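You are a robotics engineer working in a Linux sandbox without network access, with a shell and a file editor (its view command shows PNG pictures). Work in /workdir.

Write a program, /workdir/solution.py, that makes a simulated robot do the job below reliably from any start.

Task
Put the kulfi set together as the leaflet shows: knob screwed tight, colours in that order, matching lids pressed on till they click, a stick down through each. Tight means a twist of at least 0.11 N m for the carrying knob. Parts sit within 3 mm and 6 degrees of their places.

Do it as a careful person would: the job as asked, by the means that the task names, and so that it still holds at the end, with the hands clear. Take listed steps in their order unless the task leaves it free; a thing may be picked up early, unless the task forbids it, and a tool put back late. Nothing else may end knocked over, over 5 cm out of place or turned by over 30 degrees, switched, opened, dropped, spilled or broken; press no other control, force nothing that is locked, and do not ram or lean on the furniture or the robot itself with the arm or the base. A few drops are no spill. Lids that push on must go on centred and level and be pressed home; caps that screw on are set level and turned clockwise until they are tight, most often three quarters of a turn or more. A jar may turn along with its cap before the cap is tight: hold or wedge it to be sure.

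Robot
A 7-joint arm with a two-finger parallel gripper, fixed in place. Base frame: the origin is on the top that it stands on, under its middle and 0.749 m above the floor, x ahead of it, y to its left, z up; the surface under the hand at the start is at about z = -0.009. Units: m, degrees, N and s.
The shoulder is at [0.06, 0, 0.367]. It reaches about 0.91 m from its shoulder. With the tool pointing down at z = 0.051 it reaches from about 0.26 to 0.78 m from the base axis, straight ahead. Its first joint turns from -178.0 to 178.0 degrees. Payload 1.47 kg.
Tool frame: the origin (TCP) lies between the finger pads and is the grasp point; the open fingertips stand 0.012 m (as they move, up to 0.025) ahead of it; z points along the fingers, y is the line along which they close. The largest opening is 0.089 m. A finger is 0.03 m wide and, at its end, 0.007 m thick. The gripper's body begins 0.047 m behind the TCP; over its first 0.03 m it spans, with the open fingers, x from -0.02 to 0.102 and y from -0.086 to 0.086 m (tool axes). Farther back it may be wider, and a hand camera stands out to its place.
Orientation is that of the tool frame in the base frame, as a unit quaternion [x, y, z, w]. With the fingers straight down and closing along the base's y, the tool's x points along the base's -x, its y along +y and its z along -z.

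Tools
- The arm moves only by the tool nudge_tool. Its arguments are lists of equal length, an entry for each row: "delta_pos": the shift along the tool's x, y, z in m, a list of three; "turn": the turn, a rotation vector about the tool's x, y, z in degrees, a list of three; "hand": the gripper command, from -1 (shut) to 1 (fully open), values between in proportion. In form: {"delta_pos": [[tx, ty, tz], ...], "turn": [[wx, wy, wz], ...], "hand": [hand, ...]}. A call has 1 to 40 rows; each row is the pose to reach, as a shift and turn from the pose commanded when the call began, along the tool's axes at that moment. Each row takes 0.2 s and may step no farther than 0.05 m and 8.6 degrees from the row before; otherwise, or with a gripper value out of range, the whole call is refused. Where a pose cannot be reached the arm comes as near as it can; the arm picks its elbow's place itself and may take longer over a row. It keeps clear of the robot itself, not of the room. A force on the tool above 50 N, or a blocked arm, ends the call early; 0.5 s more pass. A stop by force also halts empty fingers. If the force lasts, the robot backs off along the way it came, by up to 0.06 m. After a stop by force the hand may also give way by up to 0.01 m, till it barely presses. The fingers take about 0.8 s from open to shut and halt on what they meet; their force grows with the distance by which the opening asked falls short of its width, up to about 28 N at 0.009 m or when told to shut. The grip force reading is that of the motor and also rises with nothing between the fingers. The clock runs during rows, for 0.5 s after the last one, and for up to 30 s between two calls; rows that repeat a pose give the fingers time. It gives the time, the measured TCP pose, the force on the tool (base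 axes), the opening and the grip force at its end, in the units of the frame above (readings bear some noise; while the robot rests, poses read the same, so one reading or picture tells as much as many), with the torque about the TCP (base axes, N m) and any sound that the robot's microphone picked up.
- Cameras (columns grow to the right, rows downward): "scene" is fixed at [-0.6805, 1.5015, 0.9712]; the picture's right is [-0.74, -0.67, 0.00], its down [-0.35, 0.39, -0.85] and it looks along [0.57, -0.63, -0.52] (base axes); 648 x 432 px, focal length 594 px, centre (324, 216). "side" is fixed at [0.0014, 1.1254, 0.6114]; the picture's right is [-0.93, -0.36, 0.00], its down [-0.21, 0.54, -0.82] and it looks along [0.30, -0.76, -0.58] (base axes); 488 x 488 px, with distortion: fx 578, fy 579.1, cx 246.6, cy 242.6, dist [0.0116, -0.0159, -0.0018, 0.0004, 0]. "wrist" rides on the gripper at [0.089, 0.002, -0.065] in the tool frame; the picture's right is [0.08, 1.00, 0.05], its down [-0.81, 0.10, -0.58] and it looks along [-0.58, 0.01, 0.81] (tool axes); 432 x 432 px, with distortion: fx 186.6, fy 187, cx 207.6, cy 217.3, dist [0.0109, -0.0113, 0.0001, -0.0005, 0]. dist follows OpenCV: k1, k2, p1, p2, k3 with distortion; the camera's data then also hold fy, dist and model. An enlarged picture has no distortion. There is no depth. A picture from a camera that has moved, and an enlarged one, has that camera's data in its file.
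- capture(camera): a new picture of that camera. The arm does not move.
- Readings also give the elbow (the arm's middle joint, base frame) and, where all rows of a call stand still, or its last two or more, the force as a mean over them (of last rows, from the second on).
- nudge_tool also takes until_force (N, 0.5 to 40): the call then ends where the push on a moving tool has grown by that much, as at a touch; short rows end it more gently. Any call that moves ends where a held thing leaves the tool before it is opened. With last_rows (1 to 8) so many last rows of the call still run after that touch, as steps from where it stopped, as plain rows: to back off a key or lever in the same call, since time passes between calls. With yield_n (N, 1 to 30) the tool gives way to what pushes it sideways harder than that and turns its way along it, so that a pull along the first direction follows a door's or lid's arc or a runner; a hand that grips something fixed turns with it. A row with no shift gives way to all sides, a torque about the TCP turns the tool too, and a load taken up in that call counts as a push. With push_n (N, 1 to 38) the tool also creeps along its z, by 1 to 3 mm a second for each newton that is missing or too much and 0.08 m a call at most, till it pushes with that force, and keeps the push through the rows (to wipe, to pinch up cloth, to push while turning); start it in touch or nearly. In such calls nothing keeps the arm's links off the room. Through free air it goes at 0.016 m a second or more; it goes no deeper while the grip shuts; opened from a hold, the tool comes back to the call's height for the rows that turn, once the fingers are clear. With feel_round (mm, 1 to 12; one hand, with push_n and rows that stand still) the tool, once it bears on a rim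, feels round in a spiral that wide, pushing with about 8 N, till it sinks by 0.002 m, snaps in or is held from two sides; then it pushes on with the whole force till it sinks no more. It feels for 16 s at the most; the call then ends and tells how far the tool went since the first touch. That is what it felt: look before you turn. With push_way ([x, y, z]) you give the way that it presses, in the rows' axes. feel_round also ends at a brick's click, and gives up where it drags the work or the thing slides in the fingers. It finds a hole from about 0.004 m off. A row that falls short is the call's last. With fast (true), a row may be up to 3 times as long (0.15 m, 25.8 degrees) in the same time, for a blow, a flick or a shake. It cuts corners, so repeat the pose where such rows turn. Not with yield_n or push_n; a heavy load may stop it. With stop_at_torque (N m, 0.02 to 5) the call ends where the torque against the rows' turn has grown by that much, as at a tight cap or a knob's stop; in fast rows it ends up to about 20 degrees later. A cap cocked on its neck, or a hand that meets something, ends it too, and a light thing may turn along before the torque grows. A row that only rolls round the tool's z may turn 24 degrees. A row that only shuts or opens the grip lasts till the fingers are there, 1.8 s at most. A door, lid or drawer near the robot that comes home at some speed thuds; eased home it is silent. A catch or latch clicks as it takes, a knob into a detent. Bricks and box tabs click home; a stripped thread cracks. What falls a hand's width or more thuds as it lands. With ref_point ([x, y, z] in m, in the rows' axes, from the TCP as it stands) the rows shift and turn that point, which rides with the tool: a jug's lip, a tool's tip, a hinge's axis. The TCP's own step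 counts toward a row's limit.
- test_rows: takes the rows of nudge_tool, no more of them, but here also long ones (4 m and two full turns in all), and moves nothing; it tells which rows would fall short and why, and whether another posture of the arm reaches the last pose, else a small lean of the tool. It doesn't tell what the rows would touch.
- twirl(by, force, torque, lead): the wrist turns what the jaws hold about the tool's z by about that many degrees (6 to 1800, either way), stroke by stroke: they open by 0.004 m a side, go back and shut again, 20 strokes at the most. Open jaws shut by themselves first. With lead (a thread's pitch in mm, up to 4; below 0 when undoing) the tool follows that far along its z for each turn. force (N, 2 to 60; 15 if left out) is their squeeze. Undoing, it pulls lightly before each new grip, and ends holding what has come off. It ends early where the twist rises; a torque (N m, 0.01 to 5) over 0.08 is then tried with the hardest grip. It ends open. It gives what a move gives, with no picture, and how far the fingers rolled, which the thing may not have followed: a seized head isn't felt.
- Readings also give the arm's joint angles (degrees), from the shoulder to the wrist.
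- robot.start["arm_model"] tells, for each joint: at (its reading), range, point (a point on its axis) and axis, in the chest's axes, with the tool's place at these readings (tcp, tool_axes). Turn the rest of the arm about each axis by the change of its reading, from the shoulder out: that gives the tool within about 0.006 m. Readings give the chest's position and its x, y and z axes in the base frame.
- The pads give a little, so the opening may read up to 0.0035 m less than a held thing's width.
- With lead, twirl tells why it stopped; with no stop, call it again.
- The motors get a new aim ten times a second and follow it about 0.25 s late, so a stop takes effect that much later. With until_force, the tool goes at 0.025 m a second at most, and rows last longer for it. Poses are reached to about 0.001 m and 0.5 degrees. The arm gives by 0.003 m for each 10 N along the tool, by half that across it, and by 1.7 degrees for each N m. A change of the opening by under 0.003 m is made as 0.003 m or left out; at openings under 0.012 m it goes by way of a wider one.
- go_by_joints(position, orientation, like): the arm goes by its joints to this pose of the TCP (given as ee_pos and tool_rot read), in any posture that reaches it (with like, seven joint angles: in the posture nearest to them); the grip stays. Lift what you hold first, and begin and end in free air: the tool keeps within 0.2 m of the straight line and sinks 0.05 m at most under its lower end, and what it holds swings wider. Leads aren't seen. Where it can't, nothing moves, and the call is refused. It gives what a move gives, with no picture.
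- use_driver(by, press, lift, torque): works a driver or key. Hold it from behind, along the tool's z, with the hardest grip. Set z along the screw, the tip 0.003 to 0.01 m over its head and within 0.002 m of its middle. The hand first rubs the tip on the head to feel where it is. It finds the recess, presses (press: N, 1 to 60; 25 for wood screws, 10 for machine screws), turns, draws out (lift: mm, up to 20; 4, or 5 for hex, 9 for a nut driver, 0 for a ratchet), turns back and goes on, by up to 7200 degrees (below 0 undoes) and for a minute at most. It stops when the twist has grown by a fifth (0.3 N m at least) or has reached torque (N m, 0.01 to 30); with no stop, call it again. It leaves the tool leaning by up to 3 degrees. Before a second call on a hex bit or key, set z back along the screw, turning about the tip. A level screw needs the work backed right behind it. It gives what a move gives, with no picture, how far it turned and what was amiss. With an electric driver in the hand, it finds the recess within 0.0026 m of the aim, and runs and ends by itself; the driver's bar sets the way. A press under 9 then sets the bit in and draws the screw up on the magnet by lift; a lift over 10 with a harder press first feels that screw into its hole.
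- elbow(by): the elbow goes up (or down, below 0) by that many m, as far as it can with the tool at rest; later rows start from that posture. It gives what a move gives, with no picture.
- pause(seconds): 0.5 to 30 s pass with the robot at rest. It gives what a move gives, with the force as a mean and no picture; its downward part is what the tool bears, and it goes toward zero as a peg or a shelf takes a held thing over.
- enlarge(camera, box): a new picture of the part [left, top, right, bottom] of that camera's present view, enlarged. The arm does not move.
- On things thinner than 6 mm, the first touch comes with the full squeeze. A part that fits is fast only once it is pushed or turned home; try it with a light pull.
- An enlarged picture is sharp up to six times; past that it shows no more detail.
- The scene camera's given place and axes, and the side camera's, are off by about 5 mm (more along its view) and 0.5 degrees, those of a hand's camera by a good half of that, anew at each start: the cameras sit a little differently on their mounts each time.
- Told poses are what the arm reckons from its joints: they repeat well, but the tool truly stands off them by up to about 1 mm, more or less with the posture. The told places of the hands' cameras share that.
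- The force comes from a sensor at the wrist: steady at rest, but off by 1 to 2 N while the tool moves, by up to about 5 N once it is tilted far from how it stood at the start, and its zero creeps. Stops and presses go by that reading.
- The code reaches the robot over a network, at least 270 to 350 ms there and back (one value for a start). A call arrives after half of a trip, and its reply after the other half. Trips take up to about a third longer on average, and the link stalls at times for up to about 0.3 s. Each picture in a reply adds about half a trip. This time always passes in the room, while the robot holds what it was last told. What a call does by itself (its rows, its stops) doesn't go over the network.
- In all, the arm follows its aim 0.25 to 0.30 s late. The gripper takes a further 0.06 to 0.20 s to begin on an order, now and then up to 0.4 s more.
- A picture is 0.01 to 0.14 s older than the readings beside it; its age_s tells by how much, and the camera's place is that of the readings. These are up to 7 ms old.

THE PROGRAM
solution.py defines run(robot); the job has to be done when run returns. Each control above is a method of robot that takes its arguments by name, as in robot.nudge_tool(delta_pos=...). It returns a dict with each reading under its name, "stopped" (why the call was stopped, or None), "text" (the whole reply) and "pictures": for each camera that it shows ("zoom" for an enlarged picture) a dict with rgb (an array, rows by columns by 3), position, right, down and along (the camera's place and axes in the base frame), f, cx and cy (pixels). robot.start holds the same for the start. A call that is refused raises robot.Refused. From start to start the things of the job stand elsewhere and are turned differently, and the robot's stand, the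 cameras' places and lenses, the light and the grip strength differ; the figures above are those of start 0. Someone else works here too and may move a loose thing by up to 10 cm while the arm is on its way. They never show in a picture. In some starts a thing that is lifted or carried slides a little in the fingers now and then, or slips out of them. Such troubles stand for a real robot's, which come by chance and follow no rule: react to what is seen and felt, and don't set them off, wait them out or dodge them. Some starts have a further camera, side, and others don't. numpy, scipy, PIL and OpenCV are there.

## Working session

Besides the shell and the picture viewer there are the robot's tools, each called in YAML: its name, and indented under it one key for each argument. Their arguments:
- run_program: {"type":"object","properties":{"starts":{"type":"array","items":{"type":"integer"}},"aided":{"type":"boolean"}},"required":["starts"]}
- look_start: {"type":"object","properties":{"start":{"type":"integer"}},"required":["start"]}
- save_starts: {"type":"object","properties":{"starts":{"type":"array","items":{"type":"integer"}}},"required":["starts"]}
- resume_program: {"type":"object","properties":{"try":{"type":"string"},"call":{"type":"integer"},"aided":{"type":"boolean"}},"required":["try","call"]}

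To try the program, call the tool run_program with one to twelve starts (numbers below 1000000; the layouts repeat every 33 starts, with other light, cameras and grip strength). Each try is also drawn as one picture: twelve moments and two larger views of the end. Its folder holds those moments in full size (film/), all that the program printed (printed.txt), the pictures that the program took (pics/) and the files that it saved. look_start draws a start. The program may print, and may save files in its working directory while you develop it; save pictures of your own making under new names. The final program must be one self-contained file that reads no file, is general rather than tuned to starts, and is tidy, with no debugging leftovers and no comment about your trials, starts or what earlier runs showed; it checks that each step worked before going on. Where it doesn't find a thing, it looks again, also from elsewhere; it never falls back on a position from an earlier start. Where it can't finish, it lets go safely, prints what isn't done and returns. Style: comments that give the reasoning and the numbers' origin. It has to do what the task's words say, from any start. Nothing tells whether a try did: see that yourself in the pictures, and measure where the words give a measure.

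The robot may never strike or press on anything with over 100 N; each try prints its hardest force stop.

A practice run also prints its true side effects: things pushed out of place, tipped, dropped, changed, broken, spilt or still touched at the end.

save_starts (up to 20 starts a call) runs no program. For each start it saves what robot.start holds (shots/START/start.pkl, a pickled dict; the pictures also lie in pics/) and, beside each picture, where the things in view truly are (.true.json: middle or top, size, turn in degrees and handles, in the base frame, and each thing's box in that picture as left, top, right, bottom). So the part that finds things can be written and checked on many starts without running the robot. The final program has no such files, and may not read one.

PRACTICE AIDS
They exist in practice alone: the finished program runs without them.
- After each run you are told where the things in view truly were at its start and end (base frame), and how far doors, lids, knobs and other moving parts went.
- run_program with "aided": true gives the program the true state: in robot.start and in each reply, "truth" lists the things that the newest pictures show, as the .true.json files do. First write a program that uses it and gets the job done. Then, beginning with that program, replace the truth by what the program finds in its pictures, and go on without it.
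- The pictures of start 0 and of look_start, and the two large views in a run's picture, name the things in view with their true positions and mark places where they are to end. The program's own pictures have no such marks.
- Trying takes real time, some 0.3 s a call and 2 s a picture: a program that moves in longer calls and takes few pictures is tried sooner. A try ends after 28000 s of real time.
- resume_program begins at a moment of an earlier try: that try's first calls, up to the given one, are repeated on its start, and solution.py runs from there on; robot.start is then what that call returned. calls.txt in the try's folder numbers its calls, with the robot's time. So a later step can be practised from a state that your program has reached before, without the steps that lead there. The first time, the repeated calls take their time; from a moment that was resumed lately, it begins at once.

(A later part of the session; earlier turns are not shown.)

```bash
cd /workdir; cat src/a_geometry.py src/c_camera.py src/d_shapes.py
```

```text
"""Put a kulfi set together as its leaflet shows.

The hand camera sweeps the table, is calibrated on the stand and reads the leaflet.  Then knob,
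moulds, lids and sticks are fitted in the leaflet's order.  Each part is measured again right before
it is gripped, and once more in the fingers right before it is set down; each step is checked by
touch, by sound or by sight.

Lengths are in m and angles in degrees, except in the tables marked mm.
"""
import contextlib
import itertools
from collections import Counter
from dataclasses import dataclass, field, replace

import cv2
import numpy as np
from scipy.spatial.transform import Rotation

MM = 0.001
UP = np.array([0.0, 0.0, 1.0])


class Setback(Exception):
    """A step did not work out; it may be tried again."""


class Unseen(Setback):
    """Something is not where it was last seen."""


class Slipped(Unseen):
    """The part has left the fingers."""


# ------------------------------------------------------------------------------------- geometry

def norm(v):
    return np.linalg.norm(v, axis=-1)


def unit(v):
    return v / np.maximum(norm(v), 1e-12)[..., None]


def dot(a, b):
    return np.sum(a * b, axis=-1)


def wrap(angle, period=360):
    return (angle + period / 2) % period - period / 2


def heading(v):
    return np.degrees(np.arctan2(v[..., 1], v[..., 0]))


def toward(angle):
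    """The level unit vector with this heading."""
    a = np.radians(angle)
    return np.stack([np.cos(a), np.sin(a), np.zeros_like(a)], axis=-1)


def level(v):
    return v * [1, 1, 0]


def angle_between(a, b):
    return np.degrees(np.arccos(np.clip(dot(unit(a), unit(b)), -1, 1)))


def about(axis, angle):
    """Rotation matrices about "x", "y" or "z", for an angle or an array of angles."""
    a = np.radians(angle)
    k = "xyz".index(axis)
    i, j = (k + 1) % 3, (k + 2) % 3
    rot = np.zeros(np.shape(a) + (3, 3))
    rot[..., k, k] = 1
    rot[..., i, i] = rot[..., j, j] = np.cos(a)
    rot[..., j, i], rot[..., i, j] = np.sin(a), -np.sin(a)
    return rot


def apply(rot, v):
    return (rot @ np.asarray(v)[..., None])[..., 0]


def inverse(rot):
    return np.swapaxes(rot, -1, -2)


def swing(a, b):
    """The least rotation that takes the direction a to the direction b."""
    return Rotation.from_rotvec(unit(np.cross(a, b)) * angle_between(a, b), degrees=True).as_matrix()


def rotation_vector(rot):
    return Rotation.from_matrix(rot).as_rotvec(degrees=True)


def tool_axes(yaw, lean=0.0):
    """Fingers down, the camera's side heading `yaw`; `lean` swings the fingertips to that side."""
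    return about("z", yaw) @ about("x", 180) @ about("y", lean)


# --------------------------------------------------------------------------------------- camera

def edge_field(rgb):
    """The edges' direction at each pixel as (cos, sin) of twice its normal's angle.

    Its length is near 1 on any clear edge, faint or strong, and near 0 on grain and plain faces, so
    that neither the light nor the colours count.
    """
    smooth = cv2.GaussianBlur(rgb.astype(np.float32), (0, 0), 0.8)
    gx, gy = (cv2.Scharr(smooth, -1, *order, scale=1 / 32) for order in ((1, 0), (0, 1)))
    xx, yy, xy = dot(gx, gx), dot(gy, gy), dot(gx, gy)
    return np.dstack([xx - yy, 2 * xy]) / (xx + yy + 6.0 ** 2)[..., None]


def sample(image, pixels):
    """The image's values at pixels (..., 2), 0 outside."""
    flat = np.asarray(pixels, np.float32).reshape(-1, 2)
    padded = np.resize(flat, (len(flat) // 1024 + 1, 1024, 2))      # remap takes no very long rows
    values = cv2.remap(image, padded, None, cv2.INTER_LINEAR).reshape(-1, *image.shape[2:])
    return values[:len(flat)].reshape(pixels.shape[:-1] + image.shape[2:])


class View:
    """An enlarged picture from the hand camera, and where it was taken from."""

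    def __init__(self, picture, mount_error):
        self.rgb = picture["rgb"]
        self.focal = picture["f"]
        self.centre = np.array([picture["cx"], picture["cy"]]) - 0.5    # to the pixels' middles
        self.told_eye = np.array(picture["position"])
        self.told_axes = np.array([picture["right"], picture["down"], picture["along"]]).T
        self.smooth = cv2.GaussianBlur(self.rgb.astype(np.float32), (0, 0), 0.7)
        self.edges = edge_field(self.rgb)
        self.correct(mount_error)

    def correct(self, mount_error):
        """Allow for the camera's shift (m) and turn on its bracket, both in its own axes."""
        self.mount_error = mount_error
        self.eye = self.told_eye + self.told_axes @ mount_error[:3]
        self.axes = self.told_axes @ Rotation.from_rotvec(mount_error[3:], degrees=True).as_matrix()

    def project(self, points):
        local = (points - self.eye) @ self.axes
        return self.centre + self.focal * local[..., :2] / np.maximum(local[..., 2:], 1e-3)

    def inside(self, pixels):
        return np.all((pixels > 3) & (pixels < np.array(self.rgb.shape[1::-1]) - 4), axis=-1)

    def trace(self, points, tangents):
        """Pixels of points on curves, and the curves' normals in the picture."""
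        pixels = self.project(points)
        return pixels, unit(self.project(points + 1e-4 * tangents) - pixels)[..., ::-1] * [1, -1]

    def pixels_per_m(self, point):
        return self.focal / max((point - self.eye) @ self.axes[:, 2], 0.02)


class Camera:
    """The camera on the hand."""

    # The open fingers come into view 44 degrees from the tool's z, and the narrowest lens ends 7
    # degrees the other way; this is the middle of what lies between.
    GAZE = about("y", -18) @ UP

    def __init__(self, robot, arm):
        self.robot, self.arm = robot, arm
        picture = robot.capture(camera="wrist")["pictures"]["wrist"]
        self.lens = View(picture, np.zeros(6))
        self.place = (self.lens.eye - arm.pos) @ arm.rot
        self.axes = arm.rot.T @ self.lens.axes
        self.mount_error = np.zeros(6)

    def zoom(self, target, radius):
        """An enlarged picture of the ball round `target`."""
        arm, size = self.arm, np.array(self.lens.rgb.shape[1::-1])
        local = ((target - arm.pos) @ arm.rot - self.place) @ self.axes
        rim = local + radius * toward(np.arange(0, 360, 30)) @ swing(UP, local).T
        pixels = self.lens.centre + self.lens.focal * rim[:, :2] / np.maximum(rim[:, 2:], 1e-3)
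        low, high = np.clip(pixels.min(axis=0), 0, size), np.clip(pixels.max(axis=0), 0, size)
        half = np.clip((high - low).max() / 2, size.min() / 12, size.min() / 2 - 1)     # sixfold at most
        middle = np.clip((low + high) / 2, half + 0.5, size - half - 0.5)
        reply = self.robot.enlarge(camera="wrist", box=[*(middle - half).tolist(), *(middle + half).tolist()])
        return View(reply["pictures"]["zoom"], self.mount_error)

    def standpoint(self, target, rot, distance):
        """Where the TCP has to be for the camera to gaze at `target` from this distance."""
        return target - rot @ (self.place + distance * self.GAZE)


# --------------------------------------------------------------------------------------- shapes

WHOLE, NEAR, FAR = 0, 1, -1     # which part of a rim stands out, as seen from the eye
BARE = -np.inf


@dataclass(eq=False)
class Shape:
    """A kind of thing at scale 1, in mm from the middle of its foot."""
    name: str
    rims: list = ()         # level circles, the plainest first: middle, radius, the part that shows
    profile: list = ()      # its round body: radius and height, from the bottom up
    lines: list = ()        # straight edges: their two ends
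    blanks: list = ()       # shapes that would show if its edges ran on where they should end

    def outline(self, eye):
        """Points on the edges that show from `eye`, and the edges' directions there."""
        points, tangents = [np.empty((0, 3))], [np.empty((0, 3))]
        for centre, radius, part in self.rims:
            spokes = toward(np.linspace(0, 360, int(10 * radius ** 0.5), endpoint=False))
            rim = centre + radius * spokes
            shows = part * dot(eye - rim, spokes) >= 0
            points.append(rim[shows])
            tangents.append(np.cross(UP, spokes[shows]))
        lines = [np.array(ends, float) for ends in self.lines]
        for (r0, z0), (r1, z1) in zip(self.profile, self.profile[1:]):
            cosine = (r0 + (r1 - r0) * (eye[2] - z0) / max(z1 - z0, 1e-6)) / max(norm(level(eye)), 1e-6)
            if abs(cosine) < 1:
                for spoke in toward(heading(eye) + np.degrees(np.arccos(cosine)) * np.array([1, -1])):
                    lines.append((r0 * spoke + z0 * UP, r1 * spoke + z1 * UP))
        for a, b in lines:
            points.append(np.linspace(a, b, int(2 + 2 * norm(b - a) ** 0.5))[1:-1])
            tangents.append(np.broadcast_to(unit(b - a), points[-1].shape))
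        points, tangents = np.concatenate(points), np.concatenate(tangents)
        shows = ~self.hides(points, eye)
        return points[shows], tangents[shows]

    def hides(self, points, eye):
        """Whether its body stands between these points on it and the eye."""
        rays = points + np.geomspace(1, 50, 12)[:, None, None] * unit(eye - points)
        radii, heights = np.transpose(self.profile or [(0, 0)])
        return (norm(level(rays)) < np.interp(rays[..., 2], heights, radii, 0, 0) - 0.05).any(axis=0)


@dataclass(eq=False)
class Thing:
    """A shape at a place."""
    shape: Shape
    foot: np.ndarray
    scale: float = 1.0
    rot: np.ndarray = field(default_factory=lambda: np.eye(3))
    colour: str = ""
    sunk: float = BARE      # up to this height (mm) it is hidden in what holds it
    match: float = 0.0      # the share of its outline that the pictures bore out

    @property
    def name(self):
        return f"{self.colour} {self.shape.name}".strip()

    @property
    def axis(self):
        return self.rot[:, 2]

    @property
    def head(self):
        """The middle of its plainest rim."""
        return self.point(self.shape.rims[0][0])

    @property
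    def middle(self):
        return self.rim_points().mean(axis=0)

    @property
    def bottom(self):
        return self.rim_points()[:, 2].min()

    @property
    def tilt(self):
        return angle_between(self.axis, UP)

    @property
    def lying(self):
        return self.tilt > 25

    @property
    def waist(self):
        return self.point(HANDLING[self.shape].waist * UP)

    @property
    def width(self):
        return self.scale * MM * HANDLING[self.shape].width

    def same(self, other):
        """Whether two sightings are of one part; two parts of a kind are never this close."""
        return other.shape.name == self.shape.name and norm(other.middle - self.middle) < 0.02

    def point(self, local):
        return self.foot + self.scale * MM * np.asarray(local) @ self.rot.T

    def local(self, point):
        return (point - self.foot) @ self.rot / (self.scale * MM)

    def moved(self, shift, rot=np.eye(3), pivot=np.zeros(3)):
        return replace(self, foot=pivot + shift + rot @ (self.foot - pivot), rot=rot @ self.rot)

    def outline(self, view):
        points, tangents = self.shape.outline(self.local(view.eye))
        return points[points[:, 2] > self.sunk], tangents[points[:, 2] > self.sunk]

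    def rim_points(self):
        spokes = toward(np.arange(0, 360, 15))
        circles = [rim[:2] for rim in self.shape.rims] + [(z * UP, radius) for radius, z in self.shape.profile[1:-1]]
        return self.point(np.concatenate([centre + radius * spokes for centre, radius in circles]))


# All measures were taken from close views.  The set comes in sizes some percent apart, all of its
# parts alike, so one scale is found from the stand.
RINGS = 64.3 * toward(np.arange(0, 360, 60))
RING = Shape("ring", [(65.8 * UP, 24.5, WHOLE), (65.8 * UP, 20.9, FAR), (62.3 * UP, 19.6, FAR), (64.3 * UP, 19.6, NEAR)])
STAND = Shape("stand", [(7.5 * UP, 89.5, WHOLE), (111.7 * UP, 6.8, WHOLE), (123.8 * UP, 2.4, FAR)]
              + [(ring + centre, radius, part) for ring in RINGS for centre, radius, part in RING.rims],
              [(6.8, 70), (6.8, 111.7)])
KNOB = Shape("knob", [(31.6 * UP, 15.6, WHOLE), (35.8 * UP, 11.75, WHOLE), (18.6 * UP, 15.6, WHOLE), (0 * UP, 8.9, WHOLE)],
             [(8.9, 0), (8.9, 13), (15.6, 18.6), (15.6, 31.6), (11.75, 35.8)])
MOULD = Shape("mould", [(98 * UP, 20.1, WHOLE), (96.7 * UP, 22, FAR), (0 * UP, 12.9, WHOLE)],
              [(12.9, 0), (22, 88.5), (22, 96.7)])
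LID = Shape("lid", [(11 * UP, 25.45, WHOLE), (0 * UP, 25.45, WHOLE), (22.5 * UP, 7, WHOLE), (22.5 * UP, 5.45, WHOLE)],
            [(25.45, 0), (25.45, 11), (7, 11), (7, 22.5)])
STICK = Shape("stick", [(151 * UP, 1.9, WHOLE), (0 * UP, 1.9, WHOLE)], [(2.4, z) for z in np.linspace(1.5, 149.5, 7)],
              blanks=[Shape("", profile=[(2.4, z), (2.4, z + 25)]) for z in (-25, 151)])
# A knob or lid that has fallen on its head looks different and is gripped differently.
UPTURNED = {
    KNOB: Shape("knob", [(17.2 * UP, 15.6, WHOLE), (4.2 * UP, 15.6, WHOLE), (35.8 * UP, 8.9, WHOLE)],
                [(radius, 35.8 - z) for radius, z in KNOB.profile[::-1]]),
    LID: Shape("lid", [(22.5 * UP, 25.45, WHOLE), (22.5 * UP, 22.5, WHOLE), (11.5 * UP, 25.45, WHOLE), (15.1 * UP, 3.3, WHOLE)],
               [(7, 0), (7, 11.5), (25.45, 11.5), (25.45, 15.1)])}

HOLES = np.array([(x, y, 34) for x in (0, -45.3, 45.3) for y in (-17.1, 17.1)])
HOLE_DEPTH = 30
BLOCK_TOP = [(-59.2, -31.1, 34), (59.2, -31.1, 34), (59.2, 31.1, 34), (-59.2, 31.1, 34)]
BLOCK = Shape("block", [(hole, 3.6, NEAR) for hole in HOLES], lines=list(zip(BLOCK_TOP, np.roll(BLOCK_TOP, 1, axis=0))))

# The leaflet: x runs to the reader's right and y up the sheet, which leans back.
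LEAFLET_SLOPE = about("x", 60)
LEAFLET_ROWS = (3, 11, 98, 186, 273, 305)
LEAFLET = Shape("leaflet", lines=[((-200, y, 0), (200, y, 0)) for y in LEAFLET_ROWS]
                + [((x, 11, 0), (x, 273, 0)) for x in (-210, -201, -67, 67, 201, 210)])
BLANK_PAPER = [(x, y, 0) for x in (-85, -50, 50, 85) for y in (45, 135, 235)]
STEP_MOULDS = [[(118, 240, 0), (151, 227, 0)], [(-153, 144, 0), (-116, 153, 0)], [(1, 154, 0), (-1, 132, 0)]]
FROM_ABOVE = (135, 48, 0) + 25 * toward(np.arange(0, 360, 60))


@dataclass
class Handling:
    """How a part is gripped and where it goes, in mm."""
    waist: float        # the height at which the pads bear on it
    width: float        # its width there
    depth: float        # how far the fingertips go past that
    squeeze: float = 10     # how far under that width the fingers are told to go
    lift: float = 70        # how high the hand hovers over it, and lifts it straight
    seat: float = 0     # its foot's height over the foot of what carries it
    entry: float = 0    # how deep it goes into or over that
    play: float = 0     # how far off the middle it still goes in
    fallen: float = 0   # the tilt at which it comes to rest after a fall, in degrees
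    righted: tuple = ()     # tilts from which it settles more nearly the right way up


# The thin moulds and a lid's skirt get about 15 N; the other parts are solid where they are gripped.
HANDLING = {
    KNOB: Handling(waist=25, width=31.2, depth=12, lift=75, seat=118.7, entry=5.1, play=0.8, fallen=71),
    MOULD: Handling(waist=92, width=44, depth=12, squeeze=5.5, lift=115, seat=8, entry=58, play=2, fallen=84, righted=(0,)),
    LID: Handling(waist=18, width=14.2, depth=5, seat=91.3, entry=6.7, play=1.5),
    STICK: Handling(waist=134, width=4.8, depth=6, seat=-87, entry=110, play=2.5, fallen=90),
    UPTURNED[KNOB]: Handling(waist=11, width=31.2, depth=8, righted=(90, 80)),
    UPTURNED[LID]: Handling(waist=17, width=50.9, depth=8, squeeze=5.5, fallen=32, righted=(125, 120, 115))}


def seat_on(stack, shape):
    """A part of this shape as it sits when it has just been set on the stack.

    A stack is the stand or a ring, with the colour that it takes, and then the parts fitted on it.
    """
    handling, carrier = HANDLING[shape], stack[-1]
    foot = carrier.point((handling.seat + handling.entry) * UP) - carrier.scale * MM * handling.entry * UP
    return Thing(shape, foot, carrier.scale, colour="" if shape is STICK else stack[0].colour,
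                 sunk=handling.entry if shape in (MOULD, STICK) else BARE)


NEXT_PART = {STAND: KNOB, RING: MOULD, MOULD: LID, LID: STICK}
```

```bash
cd /workdir; cat src/e_fit.py src/f_scene.py
```

```text
# ------------------------------------------------------------------------- fitting to pictures

def agreement(view, pixels, normals):
    """Near 1 where the picture has an edge with this normal, near 0 where it has none."""
    return dot(sample(view.edges, pixels), toward(2 * heading(normals))[..., :2])


def match(thing, views):
    """The share of the thing's outline that the pictures bear out."""
    def trace(shape, view):
        points, tangents = replace(thing, shape=shape).outline(view)
        return view.trace(thing.point(points), tangents @ thing.rot.T)

    total, seen = 0, 0
    for view in views:
        pixels, normals = trace(thing.shape, view)
        total += agreement(view, pixels, normals).sum()
        if thing.lying:
            total -= sum(agreement(view, *trace(blank, view)).clip(0).sum() for blank in thing.shape.blanks)
        seen += view.inside(pixels).sum()
    return total / max(seen, len(pixels))


def best_pose(thing, views, feet, rots, thinning=1):
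    """The thing in that one of many poses which the pictures bear out best."""
    feet, rots = np.broadcast_arrays(feet[..., None, :], inverse(rots))
    total = 0
    for view in views:
        points, tangents = (part[::thinning] for part in thing.outline(view))
        places = feet[..., :1, :] + thing.scale * MM * points @ rots
        total += agreement(view, *view.trace(places, tangents @ rots)).sum(axis=-1)
    best = np.unravel_index(total.argmax(), total.shape)
    return replace(thing, foot=feet[best][0], rot=rots[best].T)


def nearest_edges(view, pixels, normals, reach):
    """How far along each normal the likeliest edge within `reach` pixels lies, and if there is one."""
    pixels, normals = pixels[:, None], normals[:, None]
    steps = np.arange(-reach - 1.5, reach + 1.6, 0.5)
    profile = sample(view.smooth, pixels + steps[:, None] * normals)
    slope = norm(profile[:, 3:] - profile[:, :-3])
    before, here, after = slope[:, :-2], slope[:, 1:-1], slope[:, 2:]
    vertex = (before - after) / np.minimum(before - 2 * here + after, -1e-6)
    steps = steps[1:-4] + 0.75 + 0.25 * np.clip(vertex, -1, 1)
    along = agreement(view, pixels + steps[..., None] * normals, normals)
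    appeal = ((here > before) & (here >= after) & (along > 0.15)) * along * here ** 0.5 * np.exp(-(steps / reach) ** 2)
    return steps[np.arange(len(steps)), appeal.argmax(axis=1)], (appeal * view.inside(pixels)).any(axis=1)


def fit(guess, views, shift, turn=0, scale=0, mount=0, axes=np.eye(3), pivot=None, reach=10 * MM, start=0):
    """The thing's pose that lays its outline on the pictures' edges.

    `shift`, `turn` (both along `axes`) and `scale` tell how far off the guess may be, and `mount`
    the same for the camera's mount, which is then corrected in the views; 0 holds a value fixed.
    Edges are sought within `reach` of the outline at first, then ever more narrowly.
    """
    spread = np.concatenate([np.broadcast_to(s, n) for s, n in ((shift, 3), (turn, 3), (scale, 1), (mount, 6))])
    pivot = guess.foot if pivot is None else pivot
    free = np.eye(13)[spread > 0]

    def posed(change):
        x = change * spread
        if np.any(mount):
            for view in views:
                view.correct(x[7:])
        thing = guess.moved(axes @ x[:3], Rotation.from_rotvec(axes @ x[3:6], degrees=True).as_matrix(), pivot)
        return replace(thing, scale=guess.scale * (1 + x[6]))

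    change = np.zeros(13) + start
    for narrowing in 0.8 ** np.arange(14):
        system, wanted = [np.eye(len(free))], [-free @ change]
        for view in views:
            thing = posed(change)
            points, tangents = thing.outline(view)
            pixels, normals = view.trace(thing.point(points), tangents @ thing.rot.T)
            width = max(narrowing * reach * view.pixels_per_m(pivot), 2)
            offsets, found = nearest_edges(view, pixels, normals, width)
            # An edge's error is taken as half the search's width; those far off count ever less.
            weight = found / np.hypot(width / 2, 0.7 * offsets)
            moves = [dot(view.project(posed(change + 0.01 * way).point(points)) - pixels, normals) for way in free]
            system.append(100 * np.transpose(moves) * weight[:, None])
            wanted.append(offsets * weight)
        change = change + np.linalg.lstsq(np.concatenate(system), np.concatenate(wanted), rcond=None)[0] @ free
    thing = posed(change)
    return replace(thing, match=match(thing, views))


def plainest(things):
    return max(things, key=lambda thing: thing.match, default=None)


def fit_widely(guess, views, tries, **spreads):
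    """The best of several fits from scattered starts: a single one may settle on wrong edges."""
    starts = np.random.default_rng(0).normal(size=(tries, 13)) * np.linspace(0, 2, tries)[:, None]
    return plainest(fit(guess, views, start=start, **spreads) for start in starts)


def fit_held(guess, view, rot):
    """A part as it sits in the fingers: it can slide and turn between the flat pads."""
    fits = [fit_widely(guess, [view], 6, shift=(slide, 0.5 * MM, slide), turn=(0.5, turn, 0.5), axes=rot,
                       pivot=guess.waist, reach=4 * MM) for slide, turn in ((2 * MM, 3), (4 * MM, 6))]
    return plainest(fits)


def fit_held_stick(guess, view, rot):
    """A stick slides and turns in the plane in which the camera lies, so only its ends tell by how much."""
    def misses(way, contrast, count):
        """How many pixels each pose puts the end from the first `count` edges that lie this way."""
        steps = np.arange(0, 400, 0.25)
        profile = sample(view.smooth, start + steps[:, None] * way)
        slope = norm(profile[12:] - profile[:-12])      # over three pixels
        edges = steps[7:-7][slope[1:-1] > np.maximum(contrast, np.maximum(slope[:-2], slope[2:]))][:count]
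        end = max(stick.rim_points(), key=lambda point: view.project(point) @ way)
        shows = (view.project(feet + turned @ (end - stick.foot)) - start) @ way
        return abs(shows[:, None] - edges).min(axis=1, initial=50)

    stick = fit(guess, [view], (0, 0.5 * MM, 0), (0.5, 0, 0), axes=rot, pivot=guess.waist, reach=2 * MM)
    slides, turns = np.reshape(np.meshgrid(np.arange(-3, 18, 0.5), np.arange(-15, 15, 0.1)), (2, -1))
    turned = rot @ about("y", turns) @ rot.T
    feet = stick.waist + apply(turned, stick.point(-slides[:, None] * UP) - stick.waist)
    start = view.project(stick.point(100 * UP))
    down = unit(view.project(stick.foot) - start)
    # The foot shows to a pixel.  The top, in the fingers' shade, shows to about four or not at all, and
    # its lit chamfer may come first.  Mostly the stick has neither slid (mm) nor turned.
    doubt = np.log1p(misses(down, 28, 1) ** 2) + np.log1p(np.minimum(misses(-down, 45, 2) / 4, 5) ** 2)
    best = np.argmin(doubt + 0.6 * np.log1p((slides / 1.5) ** 2) + 0.6 * np.log1p((turns / 0.4) ** 2))
    stick = replace(stick, foot=feet[best], rot=turned[best] @ stick.rot)
    return replace(stick, match=match(stick, [view]))


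# ----------------------------------------------------------------------- searching the pictures

PLAN_STEP = 1.5 * MM        # about a pixel of the sweep's pictures


class Plan:
    """The views' edges laid onto a level square round `middle`.  What lies at that height has its
    true shape there and the same place in all views; the rest is blurred."""

    def __init__(self, views, middle, half):
        ticks = np.arange(-half, half, PLAN_STEP)
        self.points = middle + np.stack(np.meshgrid(ticks, ticks, [0]), axis=-1)[:, :, 0]
        total, weights = np.zeros((len(ticks), len(ticks), 2)), 0.02
        for view in views:
            if view.inside(view.project(self.points[::8, ::8])).any():
                pixels = view.project(self.points)
                blur = 0.4 * PLAN_STEP * view.focal / (view.eye[2] - middle[2])
                # Steep views count most: they are the sharpest, and the least is hidden from them.
                weight = view.inside(pixels)[..., None] * unit(view.eye - self.points)[..., 2:] ** 4
                total += weight * edge_field(sample(cv2.GaussianBlur(view.rgb, (0, 0), blur), pixels))
                weights += weight
        self.edges = (total / weights).astype(np.float32)

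    def score(self, points, tangents):
        """How well the edges bear out this curve when it is centred on each of the plan's points."""
        cells = np.round(points[:, 1::-1] / PLAN_STEP).astype(int)
        half = abs(cells).max()
        kernel = np.zeros((2 * half + 1, 2 * half + 1, 2), np.float32)
        np.add.at(kernel, tuple((cells + half).T), -toward(2 * heading(tangents))[:, :2] / len(cells))
        return sum(cv2.filter2D(self.edges[..., k], -1, kernel[..., k], borderType=cv2.BORDER_CONSTANT) for k in (0, 1))

    def find(self, curves, least=0.2):
        """Where any of the curves shows, the clearest first: the place and the curve's index."""
        best, which = np.float32(0), 0
        for k, curve in enumerate(curves):
            score = self.score(*curve)
            best, which = np.maximum(best, score), np.where(score > best, k, which)
        top = (best >= cv2.dilate(best, np.ones((21, 21)))) & (best > least)
        order = np.argsort(-best[top])
        return list(zip(self.points[top][order], which[top][order]))


def circle(radius):
    spokes = toward(np.arange(360))
    return radius * spokes, np.cross(UP, spokes)


def spot(shape, views, ground, half, scales):
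    """Guesses at upright things of this shape that stand round the point `ground`, the best first."""
    centre, radius, _ = shape.rims[0]
    plan = Plan(views, ground + np.mean(scales) * MM * centre, half)
    found = plan.find([circle(scale * MM * radius) for scale in scales])
    return [Thing(shape, place - scales[k] * MM * centre, scales[k]) for place, k in found]


def spot_fallen(shape, views, ground, half, scale):
    """Guesses at fallen parts of this shape that lie round the point `ground`, the best first."""
    tilt = HANDLING[shape].fallen
    part = Thing(shape, np.zeros(3), scale, about("y", tilt))
    part = part.moved(-part.middle)
    eye = part.local(0.5 * UP)
    points, tangents = shape.outline(eye)
    for blank in shape.blanks:      # laid crosswise, they count against an edge that runs on
        beyond = blank.outline(eye)[0]
        points, tangents = np.concatenate([points, beyond]), np.concatenate([tangents, 0 * beyond + (0, 1, 0)])
    points, tangents = part.point(points), tangents @ part.rot.T
    # From one heading to the next, its ends move by a plan step or two.
    count = int(np.sin(np.radians(tilt)) * np.pi * norm(points).max() / PLAN_STEP) | 1
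    turns = about("z", np.linspace(0, 360, count, endpoint=False))
    plan = Plan(views, ground - part.bottom * UP, half)
    found = plan.find([(points @ turn.T, tangents @ turn.T) for turn in turns])
    return [part.moved(place, turns[k]) for place, k in found]


def clearest(views, point, count=3):
    """The views that show `point` best: well inside the picture, and from steeply above."""
    def merit(view):
        inside = view.inside(view.project(point + 0.03 * toward(np.arange(0, 360, 45)))).mean()
        return inside * unit(view.eye - point)[2]

    return sorted(views, key=merit, reverse=True)[:count]


# --------------------------------------------------------------------------------------- colours

HUES = {"yellow": 44, "green": 93, "pink": -22}


def tint(thing, spots, radius, views):
    """The mean colour round these spots of a thing."""
    points = thing.point(np.reshape(spots, (-1, 1, 3)) + radius * toward(np.arange(0, 360, 30)))
    found = [sample(view.smooth, view.project(points))[view.inside(view.project(points))] for view in views]
    return np.concatenate(found + [np.ones((1, 3))]).mean(axis=0)


def colour_name(rgb):
    """Which of the set's colours this is, with white paper as (1, 1, 1); "" for none of them."""
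    chroma = rgb @ toward(np.array([0, 120, 240])) / rgb.max()
    if norm(chroma) < 0.25 and rgb.max() < 0.7:
        return "black"
    name = min(HUES, key=lambda name: abs(wrap(HUES[name] - heading(chroma))))
    return name if norm(chroma) > 0.15 and abs(wrap(HUES[name] - heading(chroma))) < 35 else ""
# ---------------------------------------------------------------------------------------- scene

# The outline of a thing in plain view is borne out to 0.65 or more, a wrong guess to 0.45 at most.
PLAIN = 0.65
SEEN = 0.52
GLIMPSED = 0.33         # for things that are partly hidden, and sought only where they should be
MOUNT_SPREAD = np.array([0.003] * 3 + [0.3] * 3)        # as stated for the hand's camera
SCALES = np.arange(0.85, 1.16, 0.015)       # the set's sizes, as they seem at a wrongly guessed height
TRAY_FLOOR = 0.004
SHELVES = (66, 106, 112, 122)       # heights (mm) of rings, moulds, lids and spouts on the stand


def sight_stand(view, ground):
    """The empty stand as one picture shows it near the point `ground`.  Its size and distance are
    right only in their ratio."""
    fits = [fit_widely(best_pose(guess, [view], guess.foot, about("z", np.arange(0, 60, 2))), [view], 4,
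                       shift=4 * MM, turn=(0, 0, 3), scale=0.02) for guess in spot(STAND, [view], ground, 0.14, SCALES)[:2]]
    return plainest(fits + [Thing(STAND, ground)])


def find_stand(views):
    """About where the empty stand is on the table."""
    for guess in spot(STAND, views, np.array([0.2, 0, 0]), 0.6, SCALES)[:3]:
        stand = plainest(sight_stand(view, guess.foot) for view in clearest(views, guess.foot))
        if stand.match > GLIMPSED:
            return stand
    raise Setback("the stand is not in sight")


def calibrate(stand, views):
    """The stand's pose and size, and the camera's mount error, from views taken all round it."""
    sightings = {view: sight_stand(view, stand.foot) for view in views}
    views = [view for view in views if sightings[view].match > SEEN]
    if len(views) < 4:
        raise Setback("the stand could not be viewed from all round")
    # In each view, foot = eye + the camera's shift + scale * ray.  That gives a start for the fit.
    rays = [(sightings[view].foot - view.eye)[:, None] / sightings[view].scale for view in views]
    system = np.block([[np.eye(3), -view.axes, -ray] for view, ray in zip(views, rays)] + [[0.2 * np.eye(3, 7, 3)]])
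    solved = np.linalg.lstsq(system, np.ravel([view.eye for view in views] + [np.zeros(3)]), rcond=None)[0]
    start = np.concatenate([np.zeros(7), solved[3:6] / MOUNT_SPREAD[:3], np.zeros(3)])
    stand = replace(sightings[views[0]], foot=solved[:3], scale=solved[6])
    stand = fit(stand, views, 5 * MM, (0, 0, 3), 0.03, MOUNT_SPREAD, reach=6 * MM, start=start)
    if min(match(stand, [view]) for view in views) < SEEN:
        raise Setback("the views of the stand disagree")
    return stand, views[0].mount_error


def find_leaflet(views, stand):
    """The leaflet faces the stand.  Its rows give its heading and distance, its columns the rest."""
    views = sorted(views, key=lambda view: norm(view.eye - stand.foot))[:12]
    away = heading(stand.foot - SHOULDER) + np.arange(-110, 110, 1.5)
    rows = Thing(Shape("rows", lines=[((-100, y, 0), (100, y, 0)) for y in LEAFLET_ROWS]), stand.foot)
    rows = best_pose(rows, views, stand.foot + np.arange(0.06, 0.32, 0.003)[:, None, None] * toward(away),
                     about("z", away - 90) @ LEAFLET_SLOPE, thinning=6)
    leaflet = best_pose(replace(rows, shape=LEAFLET), views,
                        rows.foot + np.arange(-0.2, 0.2, 0.002)[:, None] * rows.rot[:, 0], rows.rot)
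    leaflet = fit(leaflet, views, 3 * MM, 1, reach=4 * MM)
    if leaflet.match < SEEN:
        raise Setback("the leaflet is not in sight")
    return leaflet


class Scene:
    """What is known of the things on the table."""

    def __init__(self, stand, views):
        self.scale, self.table = stand.scale, stand.foot[2]
        self.leaflet = find_leaflet(views, stand)
        self.white = tint(self.leaflet, BLANK_PAPER, 5, views)
        self.step_colours = [self.colour(self.leaflet, spots, 3, views) for spots in STEP_MOULDS]
        ring_colours = [self.colour(self.leaflet, disc, 6, views) for disc in FROM_ABOVE]
        if sorted(self.step_colours) != sorted(HUES) or sorted(ring_colours) != sorted(2 * self.step_colours):
            raise Setback("the leaflet's colours could not be read")

        # The rings are alike; they are counted from the reader's right, as in the view from above.
        right = heading(self.leaflet.rot[:, 0])
        stand = replace(stand, rot=about("z", right + wrap(heading(stand.rot[:, 0]) - right, 60)), colour="black")
        rings = [Thing(RING, stand.point(ring), self.scale, colour=colour) for ring, colour in zip(RINGS, ring_colours)]
        self.stacks = [[base] for base in [stand] + rings]
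        self.block = None
        self.loose = []
        self.vacated = []       # places on the table from which parts have been taken

    @property
    def stand(self):
        return self.stacks[0][0]

    @property
    def things(self):
        return sum(self.stacks, self.loose)

    def colour(self, thing, spots, radius, views):
        return colour_name(tint(thing, spots, radius, views) / self.white)

    def ground(self, point):
        return level(point) + (self.table + TRAY_FLOOR) * UP

    def take_stock(self, views):
        """Find anew all the parts that stand on the table."""
        self.loose, self.block = [], None
        self.find_sticks(views, self.stand.foot, 0.6)
        for shape in (LID, KNOB, MOULD):
            self.admit(self.standing(shape, views, self.stand.foot, 0.65), self.missing(shape))

    def missing(self, shape, held=None):
        """The colours of those parts of this shape whose places are not known."""
        wanted = Counter({KNOB: ["black"], STICK: 6 * [""]}.get(shape, 2 * list(HUES)))
        return wanted - Counter(thing.colour for thing in self.things + [held] if thing and thing.shape.name == shape.name)

    def admit(self, parts, wanted):
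        """Add the clearest of these parts to those known, as many of each colour as are wanted."""
        for part in sorted(parts, key=lambda part: -part.match):
            if wanted[part.colour] > 0 and not any(map(part.same, self.things)):
                wanted[part.colour] -= 1
                self.loose.append(part)

    def forget(self, part):
        self.loose = [other for other in self.loose if not part.same(other)]

    def over_stand(self, part):
        return norm(level(self.stand.local(part.middle))) < 90

    def coloured(self, part, views):
        """The part with the colour that the views show, or with "?" for a colour that it can't have."""
        if part.shape is STICK:
            bamboo = self.colour(part, np.outer(np.arange(max(part.sunk, 0) + 5, 146, 5), UP), 0, views) == "yellow"
            return replace(part, colour="" if bamboo or part.sunk > 0 else "?")
        centre, radius = (part.local(part.middle), 10) if part.lying else part.shape.rims[0][:2]
        return replace(part, colour=self.colour(part, centre, 0.75 * radius, views) or "?")

    def standing(self, shape, views, middle, half):
        """The parts of this shape that plainly stand on the table round `middle`."""
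        for guess in spot(shape, views, self.ground(middle), half, [self.scale])[:20]:
            near = clearest(views, guess.head)
            part = fit(guess, near, 3 * MM, reach=4 * MM)
            on_table = abs(part.foot[2] - self.table) < 0.012 and robot_room(part.foot) > -0.02
            if part.match > PLAIN and on_table and not self.over_stand(part):
                yield self.coloured(part, near)

    def strays(self, shape, views, wanted):
        """Parts of this shape and the wanted colours that seem to have dropped into a seat, or to
        lie on the table or the stand."""
        mouths = [stack[-1].head for stack in self.stacks if stack[-1].shape is MOULD]

        def likely(parts, slack):
            for part in parts:
                # What shows under the rings is a reflection in the stand's foot.
                floor = self.table + (0.05 if self.over_stand(part) and part.sunk == BARE else -0.008)
                in_the_open = min(robot_room(part.middle) + 0.02, self.room(part.middle), part.bottom - floor) > -slack
                # An open mould's mouth looks much like an upturned lid.
                in_mould = any(norm(level(part.middle - mouth)) < 0.02 and part.middle[2] < mouth[2] for mouth in mouths)
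                if in_the_open and not in_mould and not any(map(part.same, self.things)):
                    part = self.coloured(part, clearest(views, part.middle))
                    if wanted[part.colour]:
                        yield part

        guesses = []
        for look in filter(None, (shape, UPTURNED.get(shape))):
            ground = self.ground(self.stand.foot)
            guesses += itertools.islice(likely(spot_fallen(look, views, ground, 0.7, self.scale), 0.005), 30)
            if shape is not STICK:      # it may stand askew on a tray's rim
                guesses += itertools.islice(likely(spot(look, views, ground, 0.7, [self.scale]), 0.005), 4)
            for height in SHELVES:
                shelved = spot_fallen(look, views, self.stand.point(height * UP), 0.2, self.scale)
                guesses += itertools.islice(likely(filter(self.over_stand, shelved), 0.005), 2)
        parts = [fit_widely(guess, clearest(views, guess.middle, 4), 3, shift=3 * MM, turn=6, pivot=guess.middle,
                            reach=4 * MM) for guess in guesses]
        for seat in (seat_on(stack, shape) for stack in self.stacks if NEXT_PART.get(stack[-1].shape) is shape):
            parts.append(fit(seat, clearest(views, seat.middle, 4), MM, 1, pivot=seat.middle, reach=3 * MM))
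        return list(likely((part for part in parts if part.match > GLIMPSED), 0))

    def find_sticks(self, views, middle, half):
        """Find the block round `middle`, and the sticks that stand in it."""
        known = [part for part in self.loose if part.sunk == HOLE_DEPTH]
        self.loose = [part for part in self.loose if part not in known]
        turns = about("z", np.arange(0, 180, 3))
        points, tangents = BLOCK.outline(500 * UP)
        top = self.scale * MM * HOLES[0, 2] * UP
        curves = [(self.scale * MM * points @ turn.T, tangents @ turn.T) for turn in turns]
        blocks = [fit(Thing(BLOCK, place - top, self.scale, turns[k]), clearest(views, place), 3 * MM, (0, 0, 2),
                      reach=4 * MM) for place, k in Plan(views, self.ground(middle) + top, half).find(curves)[:4]]
        block = plainest(blocks)
        if block is None or block.match < SEEN:
            return
        self.block = block
        # The holes let the sticks lean by up to 4 degrees.
        leans = about("x", np.arange(-4, 4.1, 0.3))[:, None] @ about("y", np.arange(-4, 4.1, 0.3))
        leans = leans[angle_between(leans[..., 2], UP) < 4]
        sticks = []
        for waist in block.point(HOLES - HOLE_DEPTH / 3 * UP):
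            near = clearest(views, waist + 0.07 * UP)
            feet = waist - self.scale * MM * HOLE_DEPTH * 2 / 3 * leans[..., 2]
            stick = best_pose(Thing(STICK, feet[0], self.scale, sunk=HOLE_DEPTH), near, feet, leans)
            sticks.append(fit(stick, near, (0.7 * MM, 0.7 * MM, 0.3 * MM), 1, pivot=waist, reach=1.5 * MM))
        # From straight above, an empty hole looks like a stick's end.  So no more sticks are taken
        # than are left, and those known before come first.
        sticks = [stick for stick in sticks if stick.match > GLIMPSED]
        self.admit([stick for stick in sticks if any(map(stick.same, known))], self.missing(STICK))
        self.admit(sticks, self.missing(STICK))

    def follow_stand(self, views, half):
        """Find the stand again, with all that is on it: somebody may have moved it by `half`."""
        stand, mark = self.stand, self.stacks[0][-1]
        tops = [[part for part in stack if part.shape is not STICK][-1] for stack in self.stacks]
        rims = [(stand.local(top.point(centre)), radius, part)
                for top in tops for centre, radius, part in top.shape.rims[:3] if centre[2] > top.sunk]
        whole = replace(stand, shape=Shape("set", rims))
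        found = []
        for guess in [mark] + spot(mark.shape, views, mark.foot, half + 0.1, [self.scale])[:5]:
            near = clearest(views, guess.head, 5)
            foot = stand.foot + level(guess.foot - mark.foot)
            guess = best_pose(replace(whole, foot=foot), near, foot, about("z", np.arange(-30, 30)) @ stand.rot)
            found.append(fit(guess, near, (3 * MM, 3 * MM, 0), (0, 0, 2), reach=4 * MM))
        whole = plainest(found)
        if whole.match < GLIMPSED:
            raise Unseen("the stand is not in sight")
        self.move_stand(whole)

    def move_stand(self, now):
        """Note that the stand, with all that is on it, has the pose of `now`."""
        stand = self.stand
        for stack in self.stacks:
            stack[:] = [part.moved(now.foot - stand.foot, now.rot @ stand.rot.T, stand.foot) for part in stack]

    def free_poses(self, part, tilt):
        """Poses with this tilt for laying a part down.  The table is known to be flat only where it
        lies now, where other parts have been taken from, and between the lids on their tray."""
        others = level(self.obstacles(part))
        lids = [lid.foot for lid in self.loose if lid.shape is LID and not lid.tilt]
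        spots = self.vacated + [part.middle] * (not self.over_stand(part))
        spots += [np.mean(group, axis=0) for size in (2, 3) for group in itertools.combinations(lids, size)]
        roomy = sorted(spots, key=lambda place: -min(norm(others - level(place)).min(), robot_room(place)))[:5]
        laid = replace(part, rot=about("y", tilt), sunk=BARE)
        laid = laid.moved(-level(laid.middle) - laid.bottom * UP)
        poses = [laid.moved(self.ground(place), turn) for place in roomy for turn in about("z", np.arange(0, 360, 45 if tilt else 360))]
        gaps = [min(norm(level(pose.rim_points()[::6, None]) - others).min(), 0.04) for pose in poses]
        return [pose for pose, gap in zip(poses, gaps) if gap > max(0.6 * max(gaps), 0.008)]      # it may roll a little

    def obstacles(self, but):
        """Points on the edges of whatever else stands on the table."""
        points = [thing.rim_points() for thing in self.things if not but.same(thing)]
        if self.block:
            points += [self.block.point(np.linspace(*ends, 20)) for ends in BLOCK.lines]
        return np.concatenate(points)

    def room(self, points):
        """How far points are from the leaflet, and from the wall, 0.17 m or more behind its foot."""
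        x, _, front = np.moveaxis(MM * self.leaflet.local(points), -1, 0)
        leaflet = np.max([front, abs(x) - 0.21, points[..., 2] - self.leaflet.point((0, 305, 0))[2]], axis=0)
        wall = 0.17 - (points - self.leaflet.foot) @ unit(level(self.leaflet.rot[:, 1]))
        return np.minimum(leaflet, wall)
```

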